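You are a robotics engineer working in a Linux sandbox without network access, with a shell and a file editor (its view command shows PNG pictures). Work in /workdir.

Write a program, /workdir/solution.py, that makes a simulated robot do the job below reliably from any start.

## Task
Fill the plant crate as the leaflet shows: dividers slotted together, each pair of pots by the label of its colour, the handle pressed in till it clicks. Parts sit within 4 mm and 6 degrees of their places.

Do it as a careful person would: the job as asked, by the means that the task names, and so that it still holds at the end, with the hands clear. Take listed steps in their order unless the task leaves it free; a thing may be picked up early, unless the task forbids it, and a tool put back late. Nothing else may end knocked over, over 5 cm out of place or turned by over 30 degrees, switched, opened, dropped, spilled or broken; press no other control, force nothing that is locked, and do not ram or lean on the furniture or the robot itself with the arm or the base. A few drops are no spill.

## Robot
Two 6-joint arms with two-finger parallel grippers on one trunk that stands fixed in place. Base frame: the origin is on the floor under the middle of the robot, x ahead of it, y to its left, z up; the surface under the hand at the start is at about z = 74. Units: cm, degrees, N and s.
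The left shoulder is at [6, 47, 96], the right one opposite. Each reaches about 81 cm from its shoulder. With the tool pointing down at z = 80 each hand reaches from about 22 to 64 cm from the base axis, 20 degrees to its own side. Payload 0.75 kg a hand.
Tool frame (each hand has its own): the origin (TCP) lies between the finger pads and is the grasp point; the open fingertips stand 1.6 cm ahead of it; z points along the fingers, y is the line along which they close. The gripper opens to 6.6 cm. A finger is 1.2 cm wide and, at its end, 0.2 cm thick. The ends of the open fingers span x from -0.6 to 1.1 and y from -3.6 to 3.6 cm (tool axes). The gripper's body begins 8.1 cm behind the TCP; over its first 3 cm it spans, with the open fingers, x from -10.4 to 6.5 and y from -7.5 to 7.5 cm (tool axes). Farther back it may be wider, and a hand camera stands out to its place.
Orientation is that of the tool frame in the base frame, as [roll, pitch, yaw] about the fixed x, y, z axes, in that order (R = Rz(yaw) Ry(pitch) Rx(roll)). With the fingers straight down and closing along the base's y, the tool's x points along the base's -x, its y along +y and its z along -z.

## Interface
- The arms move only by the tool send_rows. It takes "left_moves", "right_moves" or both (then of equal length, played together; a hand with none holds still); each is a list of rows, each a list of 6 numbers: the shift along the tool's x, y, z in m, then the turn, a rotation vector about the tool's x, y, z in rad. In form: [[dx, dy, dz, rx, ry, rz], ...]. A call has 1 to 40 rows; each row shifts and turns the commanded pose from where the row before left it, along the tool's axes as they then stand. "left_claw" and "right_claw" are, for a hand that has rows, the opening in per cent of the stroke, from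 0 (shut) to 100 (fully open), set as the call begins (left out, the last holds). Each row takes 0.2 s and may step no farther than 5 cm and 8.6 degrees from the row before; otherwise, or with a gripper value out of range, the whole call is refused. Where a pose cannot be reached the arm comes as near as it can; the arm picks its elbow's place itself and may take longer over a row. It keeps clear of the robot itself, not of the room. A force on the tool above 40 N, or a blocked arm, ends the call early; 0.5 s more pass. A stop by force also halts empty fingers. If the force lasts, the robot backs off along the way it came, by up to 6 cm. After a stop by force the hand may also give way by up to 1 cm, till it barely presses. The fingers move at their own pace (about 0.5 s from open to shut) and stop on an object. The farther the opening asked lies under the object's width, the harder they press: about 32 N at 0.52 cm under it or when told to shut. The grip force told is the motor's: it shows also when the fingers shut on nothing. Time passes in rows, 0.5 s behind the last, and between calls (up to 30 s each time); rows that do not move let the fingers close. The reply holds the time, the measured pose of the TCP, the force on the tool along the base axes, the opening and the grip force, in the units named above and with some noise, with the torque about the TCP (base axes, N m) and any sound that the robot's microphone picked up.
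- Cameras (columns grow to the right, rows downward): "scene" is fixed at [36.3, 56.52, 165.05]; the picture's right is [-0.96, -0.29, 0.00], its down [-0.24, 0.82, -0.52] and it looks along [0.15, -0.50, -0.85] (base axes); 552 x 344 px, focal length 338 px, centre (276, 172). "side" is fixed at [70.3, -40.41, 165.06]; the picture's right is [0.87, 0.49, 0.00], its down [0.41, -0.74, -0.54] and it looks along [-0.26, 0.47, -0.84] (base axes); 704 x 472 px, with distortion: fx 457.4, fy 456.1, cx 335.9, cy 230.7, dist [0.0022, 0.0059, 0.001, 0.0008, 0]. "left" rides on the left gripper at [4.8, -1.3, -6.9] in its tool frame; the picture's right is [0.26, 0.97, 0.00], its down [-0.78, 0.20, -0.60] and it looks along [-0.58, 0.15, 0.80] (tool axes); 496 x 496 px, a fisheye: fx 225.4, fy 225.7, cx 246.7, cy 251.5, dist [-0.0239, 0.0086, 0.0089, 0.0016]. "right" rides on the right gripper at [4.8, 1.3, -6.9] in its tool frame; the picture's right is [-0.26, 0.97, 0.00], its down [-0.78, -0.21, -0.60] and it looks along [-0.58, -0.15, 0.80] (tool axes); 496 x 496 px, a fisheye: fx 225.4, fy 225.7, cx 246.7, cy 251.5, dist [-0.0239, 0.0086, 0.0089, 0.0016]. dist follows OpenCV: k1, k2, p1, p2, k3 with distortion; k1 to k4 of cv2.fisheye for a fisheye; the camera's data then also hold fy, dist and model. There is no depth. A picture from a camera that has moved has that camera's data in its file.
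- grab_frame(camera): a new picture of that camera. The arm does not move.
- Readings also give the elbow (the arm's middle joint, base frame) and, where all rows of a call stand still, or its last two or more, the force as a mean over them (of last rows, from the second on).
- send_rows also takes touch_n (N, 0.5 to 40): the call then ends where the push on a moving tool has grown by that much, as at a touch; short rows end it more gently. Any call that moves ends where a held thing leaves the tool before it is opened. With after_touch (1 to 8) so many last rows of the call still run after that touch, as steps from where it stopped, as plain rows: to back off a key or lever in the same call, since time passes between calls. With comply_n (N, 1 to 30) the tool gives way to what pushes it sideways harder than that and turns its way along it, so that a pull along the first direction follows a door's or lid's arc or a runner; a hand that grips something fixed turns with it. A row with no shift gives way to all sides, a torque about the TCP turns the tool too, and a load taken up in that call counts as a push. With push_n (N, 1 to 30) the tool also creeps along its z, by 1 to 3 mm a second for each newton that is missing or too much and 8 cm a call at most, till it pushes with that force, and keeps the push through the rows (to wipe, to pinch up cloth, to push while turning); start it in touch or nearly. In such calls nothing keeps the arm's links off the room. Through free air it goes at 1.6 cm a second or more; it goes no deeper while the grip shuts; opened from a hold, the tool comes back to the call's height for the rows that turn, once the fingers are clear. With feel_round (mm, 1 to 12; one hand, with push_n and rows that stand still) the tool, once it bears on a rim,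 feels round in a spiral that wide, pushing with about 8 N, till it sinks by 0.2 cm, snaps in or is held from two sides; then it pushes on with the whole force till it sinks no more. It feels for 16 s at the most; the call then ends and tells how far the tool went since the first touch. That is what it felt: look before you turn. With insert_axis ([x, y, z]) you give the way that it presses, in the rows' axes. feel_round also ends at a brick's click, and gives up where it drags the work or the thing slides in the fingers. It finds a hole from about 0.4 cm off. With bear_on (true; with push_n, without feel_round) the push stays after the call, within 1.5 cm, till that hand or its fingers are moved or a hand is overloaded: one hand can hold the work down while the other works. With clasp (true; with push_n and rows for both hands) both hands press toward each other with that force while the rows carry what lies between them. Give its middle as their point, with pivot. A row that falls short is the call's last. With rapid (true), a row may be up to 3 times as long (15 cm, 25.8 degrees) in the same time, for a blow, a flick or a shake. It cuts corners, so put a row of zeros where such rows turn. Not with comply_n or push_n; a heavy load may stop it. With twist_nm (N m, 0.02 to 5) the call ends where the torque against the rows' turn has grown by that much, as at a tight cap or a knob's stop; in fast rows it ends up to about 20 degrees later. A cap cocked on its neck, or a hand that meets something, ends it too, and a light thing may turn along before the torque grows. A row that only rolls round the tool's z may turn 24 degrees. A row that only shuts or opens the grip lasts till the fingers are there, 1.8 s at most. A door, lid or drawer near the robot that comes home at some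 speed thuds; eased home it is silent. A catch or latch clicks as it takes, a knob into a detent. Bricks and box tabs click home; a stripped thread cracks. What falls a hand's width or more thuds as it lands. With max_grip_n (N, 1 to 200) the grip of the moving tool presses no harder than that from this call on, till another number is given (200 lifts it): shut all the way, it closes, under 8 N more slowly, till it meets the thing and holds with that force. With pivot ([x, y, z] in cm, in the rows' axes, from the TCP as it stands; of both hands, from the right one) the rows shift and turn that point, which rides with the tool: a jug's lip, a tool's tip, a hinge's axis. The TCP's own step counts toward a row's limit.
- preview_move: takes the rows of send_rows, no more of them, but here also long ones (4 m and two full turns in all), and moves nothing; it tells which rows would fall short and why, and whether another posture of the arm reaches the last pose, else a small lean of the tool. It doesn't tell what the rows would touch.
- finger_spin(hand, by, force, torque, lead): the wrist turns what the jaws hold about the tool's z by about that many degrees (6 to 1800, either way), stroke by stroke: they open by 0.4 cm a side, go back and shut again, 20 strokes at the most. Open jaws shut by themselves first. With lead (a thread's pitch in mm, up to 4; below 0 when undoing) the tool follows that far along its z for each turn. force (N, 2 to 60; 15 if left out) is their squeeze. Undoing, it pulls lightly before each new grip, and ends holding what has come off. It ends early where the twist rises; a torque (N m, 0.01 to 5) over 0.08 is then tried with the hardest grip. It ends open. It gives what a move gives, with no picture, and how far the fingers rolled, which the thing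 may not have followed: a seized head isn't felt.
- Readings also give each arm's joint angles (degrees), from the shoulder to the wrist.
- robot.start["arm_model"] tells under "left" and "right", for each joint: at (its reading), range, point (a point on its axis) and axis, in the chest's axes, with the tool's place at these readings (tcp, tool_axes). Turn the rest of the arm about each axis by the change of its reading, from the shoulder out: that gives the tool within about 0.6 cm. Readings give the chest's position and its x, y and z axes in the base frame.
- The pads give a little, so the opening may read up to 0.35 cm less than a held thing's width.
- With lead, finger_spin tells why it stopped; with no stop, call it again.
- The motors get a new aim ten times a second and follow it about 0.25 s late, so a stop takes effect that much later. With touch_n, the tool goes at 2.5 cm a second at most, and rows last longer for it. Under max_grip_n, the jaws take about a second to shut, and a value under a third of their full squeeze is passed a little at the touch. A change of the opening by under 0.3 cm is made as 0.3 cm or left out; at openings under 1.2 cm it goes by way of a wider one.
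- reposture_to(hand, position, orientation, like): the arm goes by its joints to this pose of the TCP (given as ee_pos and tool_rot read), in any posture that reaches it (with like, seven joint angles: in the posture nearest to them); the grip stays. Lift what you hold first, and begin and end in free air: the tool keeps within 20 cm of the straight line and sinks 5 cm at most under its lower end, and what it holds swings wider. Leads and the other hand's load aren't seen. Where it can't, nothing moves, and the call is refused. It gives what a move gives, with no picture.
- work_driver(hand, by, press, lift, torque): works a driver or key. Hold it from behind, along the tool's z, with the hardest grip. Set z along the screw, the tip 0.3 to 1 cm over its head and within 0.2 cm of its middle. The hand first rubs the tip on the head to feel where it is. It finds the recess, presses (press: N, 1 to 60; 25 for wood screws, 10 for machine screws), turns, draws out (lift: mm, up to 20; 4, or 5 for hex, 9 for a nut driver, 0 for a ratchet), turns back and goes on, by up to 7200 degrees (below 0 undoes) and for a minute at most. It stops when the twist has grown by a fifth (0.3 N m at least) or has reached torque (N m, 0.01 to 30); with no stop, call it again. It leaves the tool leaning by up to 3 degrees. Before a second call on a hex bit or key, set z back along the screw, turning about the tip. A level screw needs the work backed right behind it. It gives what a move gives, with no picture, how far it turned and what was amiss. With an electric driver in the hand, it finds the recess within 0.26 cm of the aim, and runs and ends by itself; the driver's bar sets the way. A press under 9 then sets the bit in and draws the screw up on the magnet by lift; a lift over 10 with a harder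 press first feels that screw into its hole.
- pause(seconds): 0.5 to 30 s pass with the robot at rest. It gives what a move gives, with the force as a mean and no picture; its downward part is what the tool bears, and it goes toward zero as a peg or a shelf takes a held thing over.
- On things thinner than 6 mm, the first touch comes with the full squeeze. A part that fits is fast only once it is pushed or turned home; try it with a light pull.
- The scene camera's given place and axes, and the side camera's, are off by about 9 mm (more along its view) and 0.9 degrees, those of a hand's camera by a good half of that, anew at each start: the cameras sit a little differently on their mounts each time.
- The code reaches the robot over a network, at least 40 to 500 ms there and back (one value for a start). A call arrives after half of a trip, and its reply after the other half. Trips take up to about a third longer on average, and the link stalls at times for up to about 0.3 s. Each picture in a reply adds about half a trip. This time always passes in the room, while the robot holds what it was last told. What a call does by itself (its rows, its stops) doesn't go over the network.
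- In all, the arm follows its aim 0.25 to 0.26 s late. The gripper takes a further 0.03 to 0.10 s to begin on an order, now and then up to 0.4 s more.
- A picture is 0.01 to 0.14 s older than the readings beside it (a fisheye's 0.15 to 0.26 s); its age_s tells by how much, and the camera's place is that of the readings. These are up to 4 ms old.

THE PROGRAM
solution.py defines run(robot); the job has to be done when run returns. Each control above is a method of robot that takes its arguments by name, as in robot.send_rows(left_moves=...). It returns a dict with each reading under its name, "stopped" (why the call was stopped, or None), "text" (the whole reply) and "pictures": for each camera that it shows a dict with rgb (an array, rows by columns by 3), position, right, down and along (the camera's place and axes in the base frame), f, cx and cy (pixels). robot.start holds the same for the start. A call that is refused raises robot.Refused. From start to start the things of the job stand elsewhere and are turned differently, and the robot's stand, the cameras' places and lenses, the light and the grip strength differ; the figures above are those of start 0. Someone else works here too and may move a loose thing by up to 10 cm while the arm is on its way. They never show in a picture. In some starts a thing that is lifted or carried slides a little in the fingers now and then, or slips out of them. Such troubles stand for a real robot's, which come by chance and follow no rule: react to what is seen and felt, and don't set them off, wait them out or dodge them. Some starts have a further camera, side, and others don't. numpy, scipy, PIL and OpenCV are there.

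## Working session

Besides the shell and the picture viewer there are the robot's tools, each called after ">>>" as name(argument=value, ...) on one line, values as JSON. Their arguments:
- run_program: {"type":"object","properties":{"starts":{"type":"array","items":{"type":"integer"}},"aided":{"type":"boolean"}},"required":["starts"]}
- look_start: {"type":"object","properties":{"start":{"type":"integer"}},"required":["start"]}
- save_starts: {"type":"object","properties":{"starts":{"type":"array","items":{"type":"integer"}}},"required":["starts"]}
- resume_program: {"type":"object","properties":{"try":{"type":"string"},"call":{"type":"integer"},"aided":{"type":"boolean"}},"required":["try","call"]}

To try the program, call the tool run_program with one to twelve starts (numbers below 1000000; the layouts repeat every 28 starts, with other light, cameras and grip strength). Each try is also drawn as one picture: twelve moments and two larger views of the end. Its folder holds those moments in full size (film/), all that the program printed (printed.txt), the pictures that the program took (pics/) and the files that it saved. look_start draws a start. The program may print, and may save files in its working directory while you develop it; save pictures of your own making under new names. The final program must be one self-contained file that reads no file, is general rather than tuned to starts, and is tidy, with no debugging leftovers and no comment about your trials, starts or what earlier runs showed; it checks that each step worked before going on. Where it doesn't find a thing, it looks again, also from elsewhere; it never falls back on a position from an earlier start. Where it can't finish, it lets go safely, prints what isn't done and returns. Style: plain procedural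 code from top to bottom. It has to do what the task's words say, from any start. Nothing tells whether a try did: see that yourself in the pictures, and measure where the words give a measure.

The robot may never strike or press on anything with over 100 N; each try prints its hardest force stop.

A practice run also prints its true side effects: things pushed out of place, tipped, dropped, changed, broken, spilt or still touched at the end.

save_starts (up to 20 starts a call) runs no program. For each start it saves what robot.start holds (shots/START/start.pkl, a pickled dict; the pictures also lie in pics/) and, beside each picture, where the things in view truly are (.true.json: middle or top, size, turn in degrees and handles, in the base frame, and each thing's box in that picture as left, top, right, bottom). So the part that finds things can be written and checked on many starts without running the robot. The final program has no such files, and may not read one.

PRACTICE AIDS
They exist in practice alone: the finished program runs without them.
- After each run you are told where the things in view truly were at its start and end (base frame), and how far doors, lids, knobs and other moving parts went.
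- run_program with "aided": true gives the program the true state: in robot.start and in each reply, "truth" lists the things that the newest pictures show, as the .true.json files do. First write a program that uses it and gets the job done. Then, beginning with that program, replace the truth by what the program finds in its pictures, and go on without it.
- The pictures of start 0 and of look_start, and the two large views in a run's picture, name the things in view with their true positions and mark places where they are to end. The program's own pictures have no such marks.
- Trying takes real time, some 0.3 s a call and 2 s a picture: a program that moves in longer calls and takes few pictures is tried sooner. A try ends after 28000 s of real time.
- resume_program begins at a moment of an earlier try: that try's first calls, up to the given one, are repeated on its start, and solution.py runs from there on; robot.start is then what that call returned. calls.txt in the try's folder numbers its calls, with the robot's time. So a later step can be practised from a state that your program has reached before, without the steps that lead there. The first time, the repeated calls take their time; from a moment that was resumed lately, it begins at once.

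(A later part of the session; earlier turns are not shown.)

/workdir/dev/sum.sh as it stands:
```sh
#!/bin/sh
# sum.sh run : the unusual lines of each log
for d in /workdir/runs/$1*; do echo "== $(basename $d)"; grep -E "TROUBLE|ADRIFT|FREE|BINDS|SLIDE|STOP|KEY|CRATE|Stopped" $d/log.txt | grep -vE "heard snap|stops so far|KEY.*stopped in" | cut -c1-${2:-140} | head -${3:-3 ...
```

>>> run_program(starts=[38,40,41,44,48,49,52,55], aided=true)

```text
start 38: the program ran to its end; ended at 288 s after 163 calls; force stops 0; side effects: none; picture: runs/047_start38/film.png
truly, at the start (base frame, cm): short divider middle [49.5, 28.3, 76.8], turned -90.0 degrees; short divider middle [53.5, 28.3, 76.8], turned -90.0 degrees; long divider middle [57.5, 28.3, 76.8], turned -90.0 degrees; potted purple pup middle [66.0, -35.9, 78.3], turned 150.0 degrees; potted purple pup middle [40.0, -8.3, 78.3], turned 111.0 degrees; purple label middle [41.5, 20.8, 79.8], turned -90.0 degrees; potted green pup middle [48.0, -17.5, 78.3], turned -80.0 degrees; potted green pup middle [55.2, -31.3, 78.3], turned -29.0 degrees; green label middle [41.5, 35.8, 79.8], turned -90.0 degrees; potted yellow pup middle [37.8, -34.1, 78.3], turned -82.0 degrees; potted yellow pup middle [36.8, -24.7, 78.3], turned -27.0 degrees; yellow label middle [41.5, 28.3, 79.8], turned -90.0 degrees; crate handle middle [65.3, 28.3, 82.4], turned -90.0 degrees; blue potting board middle [52.5, -0.2, 76.1], turned -90.0 degrees; plant crate middle [57.0, -0.2, 77.1], turned -90.0 degrees
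truly, at the end (base frame, cm): short divider middle [43.9, -1.3, 77.1], turned 13.0 degrees; short divider middle [42.5, 5.2, 77.1], turned 13.0 degrees; long divider middle [43.2, 1.9, 77.1], turned -77.0 degrees; potted purple pup middle [44.9, 9.1, 78.9], turned -165.0 degrees; potted purple pup middle [38.5, 7.6, 78.9], turned 122.0 degrees; purple label middle [41.5, 20.8, 79.8], turned -90.0 degrees; potted green pup middle [48.0, -17.5, 78.3], turned -80.0 degrees; potted green pup middle [51.3, -23.8, 78.3], turned -23.0 degrees; green label middle [41.5, 35.8, 79.8], turned -90.0 degrees; potted yellow pup middle [37.8, -34.1, 78.3], turned -82.0 degrees; potted yellow pup middle [36.8, -24.7, 78.3], turned -27.0 degrees; yellow label middle [41.5, 28.3, 79.8], turned -90.0 degrees; crate handle middle [65.3, 28.3, 82.4], turned -90.0 degrees; blue potting board middle [52.5, -0.2, 76.1], turned -90.0 degrees; plant crate middle [43.2, 1.9, 77.1], turned -77.0 degrees; crate leaflet middle [88.1, -12.5, 87.3], turned -82.0 degrees
Stopped, as a pot has been moved. Not done: green pot, green pot, yellow pot, yellow pot, centring the pots, yellow label, green label, purple label, handle, pressing the handle home.

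start 40: the program ran to its end; ended at 495 s after 293 calls; force stops 0; side effects: none; picture: runs/047_start40/film.png
truly, at the start (base frame, cm): short divider middle [39.5, 38.3, 76.8], turned -90.0 degrees; short divider middle [43.5, 38.3, 76.8], turned -90.0 degrees; long divider middle [47.5, 38.3, 76.8], turned -90.0 degrees; potted purple pup middle [53.0, -25.5, 78.3], turned -4.0 degrees; potted purple pup middle [28.1, -8.6, 78.3], turned -30.0 degrees; purple label middle [31.5, 30.8, 79.8], turned -90.0 degrees; potted green pup middle [29.1, 19.5, 78.3], turned -25.0 degrees; potted green pup middle [53.0, -16.5, 78.3], turned 113.0 degrees; green label middle [31.5, 45.8, 79.8], turned -90.0 degrees; potted yellow pup middle [44.2, -10.7, 78.3], turned 43.0 degrees; potted yellow pup middle [29.5, -27.5, 78.3], turned -102.0 degrees; yellow label middle [31.5, 38.3, 79.8], turned -90.0 degrees; crate handle middle [55.3, 38.3, 82.4], turned -90.0 degrees; plant crate middle [47.0, 9.8, 77.1], turned -90.0 degrees; blue potting board middle [42.5, 9.8, 76.1], turned -90.0 degrees; crate leaflet middle [71.9, 20.6, 87.3], turned -87.0 degrees
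truly, at the end (base frame, cm): short divider middle [39.0, -1.0, 77.1], turned 8.0 degrees; short divider middle [38.0, 5.5, 77.1], turned 8.0 degrees; long divider middle [38.5, 2.2, 77.1], turned -81.0 degrees; potted purple pup middle [34.2, 8.3, 78.9], turned 35.0 degrees; potted purple pup middle [40.7, 9.3, 78.9], turned -33.0 degrees; purple label middle [44.4, 9.8, 80.1], turned -81.0 degrees; potted green pup middle [41.8, 2.8, 78.9], turned -26.0 degrees; potted green pup middle [35.3, 1.9, 78.9], turned 139.0 degrees; green label middle [45.4, 3.3, 80.1], turned -81.0 degrees; potted yellow pup middle [42.7, -3.7, 78.9], turned 48.0 degrees; potted yellow pup middle [36.1, -4.7, 78.9], turned -88.0 degrees; yellow label middle [46.4, -3.2, 80.1], turned -81.0 degrees; crate handle middle [38.5, 2.2, 83.6], turned -81.0 degrees; plant crate middle [38.5, 2.2, 77.1], turned -81.0 degrees; blue potting board middle [42.5, 9.8, 76.1], turned -90.0 degrees; crate leaflet middle [71.9, 20.6, 87.3], turned -87.0 degrees

start 41: the program ran to its end; ended at 499 s after 320 calls; force stops 0; side effects: none; picture: runs/047_start41/film.png
truly, at the start (base frame, cm): short divider middle [44.5, 23.3, 76.8], turned -90.0 degrees; short divider middle [48.5, 23.3, 76.8], turned -90.0 degrees; long divider middle [52.5, 23.3, 76.8], turned -90.0 degrees; potted purple pup middle [60.1, -33.7, 78.3], turned -105.0 degrees; potted purple pup middle [46.0, -43.5, 78.3], turned 59.0 degrees; purple label middle [36.5, 15.8, 79.8], turned -90.0 degrees; potted green pup middle [33.9, -34.2, 78.3], turned 82.0 degrees; potted green pup middle [49.2, -33.2, 78.3], turned 51.0 degrees; green label middle [36.5, 30.8, 79.8], turned -90.0 degrees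; potted yellow pup middle [42.6, -25.9, 78.3], turned 169.0 degrees; potted yellow pup middle [33.3, -2.2, 78.3], turned -97.0 degrees; yellow label middle [36.5, 23.3, 79.8], turned -90.0 degrees; crate handle middle [60.3, 23.3, 82.4], turned -90.0 degrees; blue potting board middle [47.5, -5.2, 76.1], turned -90.0 degrees; plant crate middle [52.0, -5.2, 77.1], turned -90.0 degrees
truly, at the end (base frame, cm): short divider middle [42.4, -0.9, 77.1], turned 8.0 degrees; short divider middle [41.4, 5.6, 77.1], turned 9.0 degrees; long divider middle [41.9, 2.3, 77.1], turned -81.0 degrees; potted purple pup middle [44.2, 9.3, 78.9], turned -62.0 degrees; potted purple pup middle [37.8, 8.5, 78.9], turned 116.0 degrees; purple label middle [47.8, 9.9, 80.1], turned -82.0 degrees; potted green pup middle [38.6, 1.9, 78.9], turned 114.0 degrees; potted green pup middle [45.2, 2.8, 78.9], turned 86.0 degrees; green label middle [48.8, 3.4, 80.1], turned -82.0 degrees; potted yellow pup middle [39.6, -4.6, 78.9], turned -169.0 degrees; potted yellow pup middle [46.2, -3.7, 78.9], turned -108.0 degrees; yellow label middle [49.8, -3.2, 80.1], turned -81.0 degrees; crate handle middle [41.9, 2.3, 83.6], turned -81.0 degrees; plant crate middle [41.9, 2.3, 77.1], turned -81.0 degrees; blue potting board middle [47.6, -5.2, 76.1], turned -90.0 degrees; crate leaflet middle [76.2, -3.0, 87.3], turned -91.0 degrees

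start 44: the program ran to its end; ended at 466 s after 302 calls; force stops 0; side effects: none; picture: runs/047_start44/film.png
truly, at the start (base frame, cm): short divider middle [44.5, 38.3, 76.8], turned -90.0 degrees; short divider middle [48.5, 38.3, 76.8], turned -90.0 degrees; long divider middle [52.5, 38.3, 76.8], turned -90.0 degrees; potted purple pup middle [48.7, -15.5, 78.3], turned 34.0 degrees; potted purple pup middle [44.0, -31.7, 78.3], turned 94.0 degrees; purple label middle [36.5, 30.8, 79.8], turned -90.0 degrees; potted green pup middle [32.5, -30.0, 78.3], turned 55.0 degrees; potted green pup middle [58.4, -19.4, 78.3], turned -14.0 degrees; green label middle [36.5, 45.8, 79.8], turned -90.0 degrees; potted yellow pup middle [33.7, 13.7, 78.3], turned -60.0 degrees; potted yellow pup middle [39.1, -18.4, 78.3], turned -79.0 degrees; yellow label middle [36.5, 38.3, 79.8], turned -90.0 degrees; crate handle middle [60.3, 38.3, 82.4], turned -90.0 degrees; blue potting board middle [47.5, 9.8, 76.1], turned -90.0 degrees; plant crate middle [52.0, 9.8, 77.1], turned -90.0 degrees
truly, at the end (base frame, cm): short divider middle [37.7, -0.5, 77.1], turned 0.0 degrees; short divider middle [37.7, 6.1, 77.1], turned 0.0 degrees; long divider middle [37.7, 2.8, 77.1], turned -90.0 degrees; potted purple pup middle [41.0, 9.4, 78.9], turned 56.0 degrees; potted purple pup middle [34.3, 9.3, 78.9], turned 136.0 degrees; purple label middle [44.6, 9.4, 80.1], turned -90.0 degrees; potted green pup middle [41.0, 2.8, 78.9], turned 78.0 degrees; potted green pup middle [34.4, 2.8, 78.9], turned 18.0 degrees; green label middle [44.7, 2.8, 80.1], turned -90.0 degrees; potted yellow pup middle [41.1, -3.7, 78.9], turned -75.0 degrees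; potted yellow pup middle [34.3, -3.9, 78.9], turned -63.0 degrees; yellow label middle [44.6, -3.8, 80.1], turned -90.0 degrees; crate handle middle [37.7, 2.8, 83.6], turned -90.0 degrees; plant crate middle [37.7, 2.8, 77.1], turned -90.0 degrees; blue potting board middle [47.5, 9.8, 76.1], turned -90.0 degrees

start 48: the program ran to its end; ended at 523 s after 300 calls; force stops 0; side effects: none; picture: runs/047_start48/film.png
truly, at the start (base frame, cm): short divider middle [44.5, 33.3, 76.8], turned -90.0 degrees; short divider middle [48.5, 33.3, 76.8], turned -90.0 degrees; long divider middle [52.5, 33.3, 76.8], turned -90.0 degrees; potted purple pup middle [51.5, -23.7, 78.3], turned -90.0 degrees; potted purple pup middle [39.1, -35.8, 78.3], turned -137.0 degrees; purple label middle [36.5, 25.8, 79.8], turned -90.0 degrees; potted green pup middle [32.0, -28.1, 78.3], turned -19.0 degrees; potted green pup middle [55.9, -29.5, 78.3], turned -93.0 degrees; green label middle [36.5, 40.8, 79.8], turned -90.0 degrees; potted yellow pup middle [34.4, 1.8, 78.3], turned 167.0 degrees; potted yellow pup middle [47.4, -15.7, 78.3], turned 123.0 degrees; yellow label middle [36.5, 33.3, 79.8], turned -90.0 degrees; crate handle middle [60.3, 33.3, 82.4], turned -90.0 degrees; blue potting board middle [47.5, 4.8, 76.1], turned -90.0 degrees; plant crate middle [52.0, 4.8, 77.1], turned -90.0 degrees
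truly, at the end (base frame, cm): short divider middle [38.1, -0.8, 77.1], turned 4.0 degrees; short divider middle [37.6, 5.8, 77.1], turned 4.0 degrees; long divider middle [37.8, 2.5, 77.1], turned -86.0 degrees; potted purple pup middle [34.2, 8.9, 78.9], turned -54.0 degrees; potted purple pup middle [40.6, 9.1, 78.9], turned -96.0 degrees; purple label middle [44.4, 9.6, 80.1], turned -86.0 degrees; potted green pup middle [34.6, 2.4, 78.9], turned 5.0 degrees; potted green pup middle [41.1, 2.7, 78.9], turned -58.0 degrees; green label middle [44.8, 2.9, 80.1], turned -86.0 degrees; potted yellow pup middle [35.0, -4.3, 78.9], turned 163.0 degrees; potted yellow pup middle [41.5, -3.8, 78.9], turned 136.0 degrees; yellow label middle [45.1, -3.6, 80.1], turned -87.0 degrees; crate handle middle [37.8, 2.5, 83.6], turned -86.0 degrees; plant crate middle [37.8, 2.5, 77.1], turned -86.0 degrees; blue potting board middle [47.5, 4.8, 76.1], turned -90.0 degrees

start 49: the program ran to its end; ended at 506 s after 322 calls; force stops 0; side effects: none; picture: runs/047_start49/film.png
truly, at the start (base frame, cm): short divider middle [39.5, 28.3, 76.8], turned -90.0 degrees; short divider middle [43.5, 28.3, 76.8], turned -90.0 degrees; long divider middle [47.5, 28.3, 76.8], turned -90.0 degrees; potted purple pup middle [47.2, -37.5, 78.3], turned -51.0 degrees; potted purple pup middle [28.7, -30.5, 78.3], turned 93.0 degrees; purple label middle [31.5, 20.8, 79.8], turned -90.0 degrees; potted green pup middle [28.6, -2.1, 78.3], turned -116.0 degrees; potted green pup middle [57.4, -31.8, 78.3], turned -50.0 degrees; green label middle [31.5, 35.8, 79.8], turned -90.0 degrees; potted yellow pup middle [39.4, -32.3, 78.3], turned -118.0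 degrees; potted yellow pup middle [30.6, -9.4, 78.3], turned 113.0 degrees; yellow label middle [31.5, 28.3, 79.8], turned -90.0 degrees; crate handle middle [55.3, 28.3, 82.4], turned -90.0 degrees; blue potting board middle [42.5, -0.2, 76.1], turned -90.0 degrees; plant crate middle [47.0, -0.2, 77.1], turned -90.0 degrees
truly, at the end (base frame, cm): short divider middle [36.9, -0.8, 77.1], turned 1.0 degrees; short divider middle [36.9, 5.8, 77.1], turned 0.0 degrees; long divider middle [36.9, 2.4, 77.1], turned -89.0 degrees; potted purple pup middle [33.6, 8.9, 78.9], turned -1.0 degrees; potted purple pup middle [40.1, 9.0, 78.9], turned 174.0 degrees; purple label middle [43.8, 9.2, 80.1], turned -90.0 degrees; potted green pup middle [40.2, 2.5, 78.9], turned -123.0 degrees; potted green pup middle [33.6, 2.4, 78.9], turned -6.0 degrees; green label middle [43.9, 2.6, 80.1], turned -89.0 degrees; potted yellow pup middle [33.7, -4.0, 78.9], turned -85.0 degrees; potted yellow pup middle [40.2, -4.2, 78.9], turned 108.0 degrees; yellow label middle [43.9, -4.0, 80.1], turned -90.0 degrees; crate handle middle [36.9, 2.5, 83.6], turned -89.0 degrees; plant crate middle [36.9, 2.5, 77.1], turned -89.0 degrees; blue potting board middle [42.5, -0.2, 76.1], turned -90.0 degrees; crate leaflet middle [76.0, -1.7, 87.3], turned -83.0 degrees

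start 52: the program ran to its end; ended at 28 s after 15 calls; force stops 0; side effects: none; picture: runs/047_start52/film.png
truly, at the start (base frame, cm): short divider middle [39.5, 28.3, 76.8], turned -90.0 degrees; short divider middle [43.5, 28.3, 76.8], turned -90.0 degrees; long divider middle [47.5, 28.3, 76.8], turned -90.0 degrees; potted purple pup middle [54.1, -32.4, 78.3], turned 84.0 degrees; potted purple pup middle [26.9, -5.2, 78.3], turned 81.0 degrees; purple label middle [31.5, 20.8, 79.8], turned -90.0 degrees; potted green pup middle [47.2, -20.1, 78.3], turned 47.0 degrees; potted green pup middle [44.9, -32.9, 78.3], turned -33.0 degrees; green label middle [31.5, 35.8, 79.8], turned -90.0 degrees; potted yellow pup middle [36.4, -22.8, 78.3], turned -172.0 degrees; potted yellow pup middle [31.2, -12.6, 78.3], turned 135.0 degrees; yellow label middle [31.5, 28.3, 79.8], turned -90.0 degrees; crate handle middle [55.3, 28.3, 82.4], turned -90.0 degrees; blue potting board middle [42.5, -0.2, 76.1], turned -90.0 degrees; plant crate middle [47.0, -0.2, 77.1], turned -90.0 degrees
truly, at the end (base frame, cm): short divider middle [39.5, 28.3, 76.8], turned -90.0 degrees; short divider middle [43.5, 28.3, 76.8], turned -90.0 degrees; long divider middle [47.5, 28.3, 76.8], turned -90.0 degrees; potted purple pup middle [54.1, -32.4, 78.3], turned 84.0 degrees; potted purple pup middle [26.9, -5.2, 78.3], turned 81.0 degrees; purple label middle [31.5, 20.8, 79.8], turned -90.0 degrees; potted green pup middle [47.2, -20.1, 78.3], turned 47.0 degrees; potted green pup middle [44.9, -32.9, 78.3], turned -33.0 degrees; green label middle [31.5, 35.8, 79.8], turned -90.0 degrees; potted yellow pup middle [36.4, -22.8, 78.3],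 turned -172.0 degrees; potted yellow pup middle [31.2, -12.6, 78.3], turned 135.0 degrees; yellow label middle [31.5, 28.3, 79.8], turned -90.0 degrees; crate handle middle [55.3, 28.3, 82.4], turned -90.0 degrees; blue potting board middle [42.5, -0.2, 76.1], turned -90.0 degrees; plant crate middle [47.0, -0.2, 77.1], turned -90.0 degrees
Stopped, as there is no room for a pot beside the crate. Not done: bringing the crate within reach, first short divider, second short divider, long divider, purple pot, purple pot, green pot, green pot, yellow pot, yellow pot, centring the pots, yellow label, green label, purple label, handle, pressing the handle home.

start 55: the program ran to its end; ended at 640 s after 398 calls; force stops 0; side effects: none; picture: runs/047_start55/film.png
truly, at the start (base frame, cm): short divider middle [44.5, 33.3, 76.8], turned -90.0 degrees; short divider middle [48.5, 33.3, 76.8], turned -90.0 degrees; long divider middle [52.5, 33.3, 76.8], turned -90.0 degrees; potted purple pup middle [60.7, -30.2, 78.3], turned -97.0 degrees; potted purple pup middle [47.6, -34.3, 78.3], turned -88.0 degrees; purple label middle [36.5, 25.8, 79.8], turned -90.0 degrees; potted green pup middle [39.3, -5.0, 78.3], turned 47.0 degrees; potted green pup middle [59.8, -22.4, 78.3], turned -83.0 degrees; green label middle [36.5, 40.8, 79.8], turned -90.0 degrees; potted yellow pup middle [32.6, -33.7, 78.3], turned 28.0 degrees; potted yellow pup middle [43.0, -23.6, 78.3], turned 73.0 degrees; yellow label middle [36.5, 33.3, 79.8], turned -90.0 degrees; crate handle middle [60.3, 33.3, 82.4], turned -90.0 degrees; blue potting board middle [47.5, 4.8, 76.1], turned -90.0 degrees; plant crate middle [52.0, 4.8, 77.1], turned -90.0 degrees
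truly, at the end (base frame, cm): short divider middle [37.6, -0.7, 77.1], turned 0.0 degrees; short divider middle [37.6, 5.9, 77.1], turned 0.0 degrees; long divider middle [37.6, 2.5, 77.1], turned -90.0 degrees; potted purple pup middle [34.3, 9.0, 78.9], turned 77.0 degrees; potted purple pup middle [40.8, 9.1, 78.9], turned -44.0 degrees; purple label middle [44.5, 9.3, 80.1], turned -90.0 degrees; potted green pup middle [41.0, 2.4, 78.9], turned 51.0 degrees; potted green pup middle [34.2, 2.5, 78.9], turned -44.0 degrees; green label middle [44.6, 2.6, 80.1], turned -90.0 degrees; potted yellow pup middle [34.3, -4.0, 78.9], turned 59.0 degrees; potted yellow pup middle [40.9, -4.1, 78.9], turned 93.0 degrees; yellow label middle [44.6, -4.0, 80.1], turned -90.0 degrees; crate handle middle [37.6, 2.6, 83.6], turned -90.0 degrees; plant crate middle [37.6, 2.6, 77.1], turned -90.0 degrees; blue potting board middle [47.5, 4.8, 76.1], turned -90.0 degrees
  return _methods._mean(a, axis=axis, dtype=dtype,
  ret = ret.dtype.type(ret / rcount)
  ret = um.true_divide(
```

```bash
cd /workdir; dev/sum.sh 047 150 24
```

```text
== 047_start38
   FREE l [ 0.76 -1.22  6.26 -0.41 -0.32  0.14]
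   FREE r [ 3.43 -0.    8.17  0.49 -0.62 -0.11]
TROUBLE 133 a pot has been moved
TROUBLE 149 a pot has been moved
TROUBLE 151 a pot has been moved
TROUBLE 153 a pot has been moved
TROUBLE 155 a pot has been moved
TROUBLE 157 a pot has been moved
TROUBLE 159 a pot has been moved
TROUBLE 161 a pot has been moved
Stopped, as a pot has been moved. Not done: green pot, green pot, yellow pot, yellow pot, centring the pots, yellow label, green label, purple label, 
== 047_start40
   SLIDE label 2 [-0.11  0.15 -0.11] [-0.    2.9   0.05]
   SLIDE label 3 [-0.15  0.46  0.34] [-0.07  3.17 -0.  ]
== 047_start41
   FREE r [ 2.67  3.56  5.92  0.66 -0.44 -0.24]
   FREE l [ 1.72  0.23  6.07 -0.61 -0.54  0.11]
   FREE l [ 0.85 -1.11  6.55 -0.47 -0.31  0.07]
   SLIDE second short divider [-0.63  2.34  9.09] [-0.19  3.29  0.62]
   SLIDE second short divider [-0.66  1.01 -3.27] [0.31 4.96 0.37]
   SLIDE second short divider [-0.43  0.73 -0.75] [0.37 3.68 0.39]
   FREE r [ 0.91  0.03  6.07  0.62 -0.26 -0.01]
   SLIDE label 2 [0.02 1.27 4.8 ] [-0.4   1.63 -0.01]
   SLIDE label 1 [-0.03  0.28  5.82] [ 0.12  0.78 -0.01]
== 047_start44
   FREE r [ 2.31  2.07  7.57  0.69 -0.42 -0.09]
   SLIDE second short divider [-0.32  1.29  1.57] [-0.11  3.84  0.13]
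   SLIDE long divider [-0.16  1.16  1.12] [0.11 4.7  0.39]
   FREE r [ 2.6   0.95  5.82  0.14 -0.44  0.06]
   FREE r [ 3.89  0.67  5.52  0.27 -0.56 -0.21]
   SLIDE label 2 [ 0.04 -0.3   4.02] [-0.12  1.28  0.02]
   SLIDE label 2 [-0.3   1.2  -2.52] [0.01 0.31 0.07]
== 047_start48
   FREE r [ 2.48  1.43  6.29  0.53 -0.56  0.24]
   SLIDE first short divider [-0.13  1.32  0.86] [-0.11  4.15  0.07]
   FREE l [ 2.13 -1.57  6.37 -0.48 -0.63  0.17]
   FREE l [ 3.03  0.03  3.4  -0.45 -0.67  0.21]
== 047_start49
   FREE l [ 2.9  -1.96  7.18 -0.73 -0.43  0.36]
   SLIDE long divider [-0.24  0.69  0.38] [0.24 3.3  0.3 ]
   SLIDE long divider [-0.12 -1.37 -1.17] [ 0.15 -3.47  0.13]
   SLIDE label 3 [-0.03  0.15  4.07] [-0.12  0.23 -0.16]
   SLIDE label 1 [-0.22  1.16  7.41] [0.03 1.98 0.08]
== 047_start52
TROUBLE 13 there is no room for a pot beside the crate
TROUBLE 13 there is no room for a pot beside the crate
TROUBLE 13 there is no room for a pot beside the crate
TROUBLE 13 there is no room for a pot beside the crate
TROUBLE 13 there is no room for a pot beside the crate
TROUBLE 13 there is no room for a pot beside the crate
TROUBLE 13 there is no room for a pot beside the crate
Stopped, as there is no room for a pot beside the crate. Not done: bringing the crate within reach, first short divider, second short divider, long di
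== 047_start55
   SLIDE second short divider [-0.01 -1.51 -0.95] [-0.21 -3.24 -0.2 ]
   SLIDE long divider [-0.23 -1.02 -0.43] [-0.09 -2.7  -0.02]
  STOP 135 stopped in row 6 (right hand): the held thing left the tool; the commanded pose is now the measured one
TROUBLE 135 the pot 2 slipped out of the fingers
   FREE r [-5.22  3.4   3.83  0.14  0.07  0.53]
TROUBLE 137 a pot lies where the hand can't stand it up
   FREE r [ 5.12  1.37  8.05  0.23 -1.03  0.33]
   FREE r [ 0.92  4.94  9.94  0.33 -0.73  0.3 ]
   ADRIFT right [ 0.92  4.94  9.94  0.33 -0.73  0.3 ]
   FREE r [ 5.57  1.23  6.36  0.66 -0.24 -0.45]
   FREE r [ 2.77  3.75  6.17  0.45 -0.76 -0.07]
   FREE l [ 5.52 -2.61  6.91 -0.41 -1.34 -0.09]
   FREE l [ 1.61 -1.27  8.12 -0.61 -0.6   0.1 ]
```

```bash
cd /workdir; grep -v TRUTH runs/047_start38/log.txt | tail -62 | cut -c1-170; echo ======; cut -c1-170 runs/047_start52/log.txt | head -50
```

```text
   grasp miss [ 0.95  1.85  0.94 -0.   -0.1  -0.11]
   gap 4.45
  look 120 r:board 21/21 r:pot 46/67
   FREE r [ 3.43 -0.    8.17  0.49 -0.62 -0.11]
  look 122 r:board 109/141 r:crate 128/128 r:pot 36/66
  look 125 r:board 94/124 r:crate 99/101 r:pot 33/65
   pot over [-1.79  0.8   3.67]
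  look 127 r:board 93/121 r:crate 97/99 r:pot 33/65
   pot over [-0.43  0.56  3.04]
  look 131 r:board 161/239 r:crate 159/160 r:pot 41/74
pot 4 seated [-0.69  0.    0.08 -0.04  0.02 -0.2 ]
STEP 6 purple pot checkpoint 131
  look 133 r:board 39/39 r:crate 20/20 r:pot 65/72
  pot? [ -1. -23.] 0.49 0.89 [ -1.36 -23.61   2.22] 0.45 1.0
TROUBLE 133 a pot has been moved
checkpoint 133
Trying again: a pot has been moved.
  look 135 r:board 36/36 r:crate 19/19 r:pot 66/73
   grasp miss [ 1.91  1.5   0.86  0.12 -0.23 -0.32]
   gap 4.4
  look 138 r:board 16/16 r:pot 46/64
  look 140 r:board 148/212 r:crate 120/123 r:pot 37/64
  look 143 r:board 139/213 r:crate 121/126 r:pot 35/64
   pot over [0.67 0.05 5.96]
  look 147 r:board 175/246 r:crate 202/205 r:pot 51/72
pot 2 seated [ 0.16 -0.21  0.09 -0.05  0.02  0.02]
STEP 7 purple pot checkpoint 147
  look 149 r:board 29/29 r:crate 41/52 r:pot 65/72
  pot? [ -5. -19.] 0.48 0.9 [ -4.58 -17.24   2.17] 0.72 1.0
TROUBLE 149 a pot has been moved
checkpoint 149
Trying again: a pot has been moved.
  look 151 r:board 38/39 r:crate 54/56 r:pot 63/72
  pot? [ -3. -23.] 0.45 0.88 [ -1.34 -23.56   2.17] 0.72 1.0
TROUBLE 151 a pot has been moved
checkpoint 151
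Trying again: a pot has been moved.
  look 153 r:board 29/29 r:crate 39/51 r:pot 68/70
  pot? [ -5. -19.] 0.52 0.88 [ -4.61 -17.28   2.16] 0.71 1.0
TROUBLE 153 a pot has been moved
checkpoint 153
Trying again: a pot has been moved.
  look 155 r:board 37/38 r:crate 54/56 r:pot 67/72
  pot? [ -3. -23.] 0.47 0.86 [ -1.32 -23.6    2.17] 0.72 1.0
TROUBLE 155 a pot has been moved
checkpoint 155
Trying again: a pot has been moved.
  look 157 r:board 29/29 r:crate 42/53 r:pot 66/72
  pot? [ -5. -19.] 0.47 0.91 [ -4.6  -17.31   2.16] 0.71 1.0
TROUBLE 157 a pot has been moved
checkpoint 157
Trying again: a pot has been moved.
  look 159 r:board 37/38 r:crate 58/61 r:pot 66/72
  pot? [ -3. -23.] 0.48 0.92 [ -1.33 -23.62   2.18] 0.72 1.0
TROUBLE 159 a pot has been moved
checkpoint 159
Trying again: a pot has been moved.
  look 161 r:board 29/29 r:crate 39/51 r:pot 67/70
  pot? [ -5. -19.] 0.52 0.9 [ -4.6  -17.35   2.18] 0.7 1.0
TROUBLE 161 a pot has been moved
checkpoint 161
Stopped, as a pot has been moved. Not done: green pot, green pot, yellow pot, yellow pot, centring the pots, yellow label, green label, purple label, handle, pressing the
======
left cal 0.9
right cal 0.94
locate left 0 0.87
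locate right 0 0.77
  look 10 l:board 272/334 l:crate 276/295 l:long 293/310 l:handl 78/135 l:first 182/219 l:secon 189/220 l:label 110/135 l:label 110/135 l:label 105/130 r:board 101/168 r:
label votes [[21.0, 0.0, 0.0], [0.0, 0.0, 14.0], [0.0, 16.0, 0.0]]
STEP 0 finding the kit checkpoint 10
  pot? [-16.  -5.] 0.67 0.85 [-15.53  -5.     2.21] 0.11 1.0
  pot? [  3. -34.] 0.65 0.95 [  2.52 -32.81   2.18] 0.66 1.0
  pot? [-11. -12.] 0.62 0.98 [-11.25 -12.43   2.22] 0.0 1.0
  pot? [ -6. -23.] 0.62 1.0 [ -6.03 -22.62   2.2 ] 0.24 1.0
  pot? [  4. -19.] 0.56 0.95 [  4.77 -19.96   2.19] 1.54 1.0
  pot? [ 30. -12.] 0.32 0.49 [ 32.75 -10.47   0.84] 0.0 0.18
  pot? [ 24. -12.] 0.22 0.43 [ 28.16 -11.26   2.71] 0.0 -1.0
  pot? [30.  1.] 0.18 0.32 [31.05 -3.57  0.81] 0.0 0.18
pot 1 [-15.53  -5.     0.01] 1.0 [86.  0.  0.]
pot 2 [  2.52 -32.81  -0.02] 1.0 [ 0. 81.  0.]
pot 3 [-11.25 -12.43   0.02] 1.0 [ 0.  0. 91.]
pot 4 [ -6.03 -22.63   0.  ] 1.0 [ 0.  0. 87.]
pot 5 [  4.77 -19.96  -0.01] 1.0 [  0. 168.   0.]
  look 13 r:board 86/95 r:crate 185/245
  pot? [ 14. -32.] 0.72 0.81 [ 11.62 -32.24   2.2 ] 0.89 1.0
pot 6 [ 11.62 -32.24  -0.  ] 1.0 [90.  0.  0.]
STEP 1 finding the pots checkpoint 13
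TROUBLE 13 there is no room for a pot beside the crate
checkpoint 13
Trying again: there is no room for a pot beside the crate.
TROUBLE 13 there is no room for a pot beside the crate
checkpoint 13
Trying again: there is no room for a pot beside the crate.
TROUBLE 13 there is no room for a pot beside the crate
checkpoint 13
Trying again: there is no room for a pot beside the crate.
TROUBLE 13 there is no room for a pot beside the crate
checkpoint 13
Trying again: there is no room for a pot beside the crate.
TROUBLE 13 there is no room for a pot beside the crate
checkpoint 13
Trying again: there is no room for a pot beside the crate.
TROUBLE 13 there is no room for a pot beside the crate
checkpoint 13
Trying again: there is no room for a pot beside the crate.
TROUBLE 13 there is no room for a pot beside the crate
checkpoint 13
Stopped, as there is no room for a pot beside the crate. Not done: bringing the crate within reach, first short divider, second short divider, long divider, purple pot, p
```

```bash
cd /workdir; grep -v TRUTH runs/047_start55/log.txt | sed -n '/look 13[0-9]/,/STEP 8/p' | cut -c1-150 | head -90; grep -c . runs/047_start55/log.txt; cat dev/lib.py
```

```text
  look 131 r:board 12/13 r:pot 68/73
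   grasp miss [ 1.23 -0.23  0.26 -0.1   0.03 -0.01]
   gap 4.44
  look 134 r:board 8/8 r:pot 49/66
  STOP 135 stopped in row 6 (right hand): the held thing left the tool; the commanded pose is now the measured one
  KEY 135 stopped in row 6 (right hand) the held thing left the tool; the commanded pose is now the measured one
TROUBLE 135 the pot 2 slipped out of the fingers
checkpoint 135
Trying again: the pot 2 slipped out of the fingers.
   FREE r [-5.22  3.4   3.83  0.14  0.07  0.53]
  look 137 r:board 35/36
  pot? [ 23. -56.] 0.63 0.68 [ 25.95 -57.23   0.81] 1.0 0.18
pot 2 [ 25.18 -55.2    0.41] 0.18 [1. 0. 0.]
TROUBLE 137 a pot lies where the hand can't stand it up
checkpoint 137
Trying again: a pot lies where the hand can't stand it up.
   FREE r [ 5.12  1.37  8.05  0.23 -1.03  0.33]
  look 139 r:board 5/5
  pot? [ 20. -60.] 0.71 0.65 [ 20.64 -57.99   0.83] 0.74 0.18
pot 2 [ 20.84 -55.83   0.43] 0.18 [84.  0.  0.]
   FREE r [ 0.92  4.94  9.94  0.33 -0.73  0.3 ]
   ADRIFT right [ 0.92  4.94  9.94  0.33 -0.73  0.3 ]
  look 141 r:pot 59/74
  pot? [-30. -60.] nan 0.0 [-30. -60.   1.] 0.0 1.0
  pot? [-30. -60.] nan 0.0 [-30. -60.   1.] 0.0 1.0
  pot? [-30. -60.] nan 0.0 [-30. -60.   1.] 0.0 1.0
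  pot? [-30. -60.] nan 0.0 [-30. -60.   1.] 0.0 1.0
  pot? [-30. -60.] nan 0.0 [-30. -60.   1.] 0.0 1.0
  pot? [-30. -60.] nan 0.0 [-30. -60.   1.] 0.0 1.0
  pot? [-30. -60.] nan 0.0 [-30. -60.   1.] 0.0 1.0
  pot? [-30. -60.] nan 0.0 [-30. -60.   1.] 0.0 1.0
  pot? [-30. -60.] nan 0.0 [-30. -60.   1.] 0.0 1.0
   grasp miss [ 0.83 -0.6   4.04 -0.21 -0.37 -0.07]
   gap 4.44
  look 147 r:pot 48/113
  look 149 r:board 152/198 r:crate 293/359 r:pot 43/113
  look 151 r:board 11/12 r:crate 67/127 r:pot 57/113
  look 156 r:board 31/36
  pot? [ 12. -39.] 0.68 0.91 [ 12.25 -38.61   2.21] 0.2 1.0
pot 2 [ 12.25 -38.61   0.01] 1.0 [90.  0.  0.]
  look 158 r:board 23/23 r:pot 66/75
   grasp miss [-0.78 -1.36 -0.08 -0.12 -0.15 -0.11]
   gap 4.41
  look 161 r:board 15/15 r:pot 46/62
   FREE r [ 5.57  1.23  6.36  0.66 -0.24 -0.45]
  look 163 r:board 141/173 r:crate 111/115 r:pot 48/64
  look 168 r:board 138/169 r:crate 67/67 r:pot 33/62
   pot over [-2.14 -0.17  0.15]
  look 173 r:board 134/171 r:crate 67/67 r:pot 36/62
   pot over [-4.34 -0.71 -0.03]
  look 178 r:board 134/163 r:crate 70/70 r:pot 36/62
   pot over [-0.55  0.19  6.07]
  look 182 r:board 178/219 r:crate 133/140 r:pot 46/75
pot 3 seated [-0.72 -1.46 -0.01 -0.01 -0.01 -0.12]
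STEP 6 purple pot checkpoint 182
  look 184 r:board 12/12 r:pot 66/73
   grasp miss [ 1.23 -0.68 -1.71  0.11  0.15 -0.19]
   gap 4.44
  look 187 r:board 6/6 r:pot 53/68
  look 189 r:board 177/227 r:crate 107/107 r:pot 56/68
  look 194 r:board 162/216 r:crate 120/124 r:pot 43/68
   pot over [-3.39 -1.33  2.35]
  look 199 r:board 178/218 r:crate 115/117 r:pot 39/68
   pot over [-1.46  0.13  3.4 ]
  look 203 r:board 224/275 r:crate 190/192 r:pot 56/72
pot 2 seated [-0.34 -1.64  0.02 -0.01  0.   -0.12]
STEP 7 purple pot checkpoint 203
  look 205 r:board 97/101 r:crate 119/125 r:pot 70/75
   grasp miss [-0.03 -0.2   1.72 -0.28  0.12 -0.25]
   gap 4.41
  look 208 r:board 41/45 r:crate 51/51 r:pot 56/60
  look 210 r:board 94/109 r:crate 118/123 r:pot 53/66
  look 215 r:board 91/104 r:crate 94/96 r:pot 50/66
   pot over [-0.45 -0.92  2.04]
  look 219 r:board 154/179 r:crate 191/192 r:pot 62/73
pot 4 seated [ 0.15 -2.48  0.04 -0.05  0.01 -0.23]
STEP 8 green pot checkpoint 219
294
import glob,pickle,json,os,time
for _f in sorted(glob.glob('/workdir/src/[a-y]_*.py')): exec(compile(open(_f).read(),_f,'exec'))
np.set_printoptions(precision=2,suppress=True,linewidth=200)
def load(f):
    c=json.load(open(f[:-4]+'.json')); c['rgb']=cv2.imread(f)[:,:,::-1].copy(); return c
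def cam_pose(c): return pose(c['position'],Rotation.from_matrix(np.array([c['right'],c['down'],c['along']]).T).as_matrix())
def truth(s):
    th={}
    for f in glob.glob(f'/workdir/shots/{s}/pics/*.true.json'):
        for t in json.load(open(f))['things']: th[(t['name'],tuple(t['centre']))]=t
    return list(th.values())
def start(s): return pickle.load(open(f'/workdir/shots/{s}/start.pkl','rb'))
def draw(pic,cam,things,poses,names=None,s=3):
    im=cv2.resize(pic['rgb'][:,:,::-1],None,fx=s,fy=s,interpolation=cv2.INTER_CUBIC)
    for n in names or things:
        if not len(things[n]['edges']): continue
        l=scan(pic,cam,n,things,poses,2)
        if l is None: continue
        o,t=nearest_edges(l['strength'])
        for (u,v),oo,tt in zip(l['uv'],o,t):
            cv2.circle(im,(int((u+.5)*s*16-8),int((v+.5)*s*16-8)),int(7*s),(0,255,0) if abs(oo)<.9 and tt>.3 else (0,0,255),-1,cv2.LINE_AA,4)
    return im
exec(compile(open('/workdir/dev/harness.py').read(),'harness','exec'))
print=_print
def rundir(n): return sorted(glob.glob(f'/workdir/runs/{n}*'))[-1] if '_' not in n else sorted(glob.glob(f'/workdir/runs/{n.split("_")[0]}*_start{n.split("_")[1]}'))[-1]
def job_at(run,n): return thaw(SimpleNamespace(start=None,Refused=None),f'{rundir(run)}/look_{int(n):03d}.pkl')
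```

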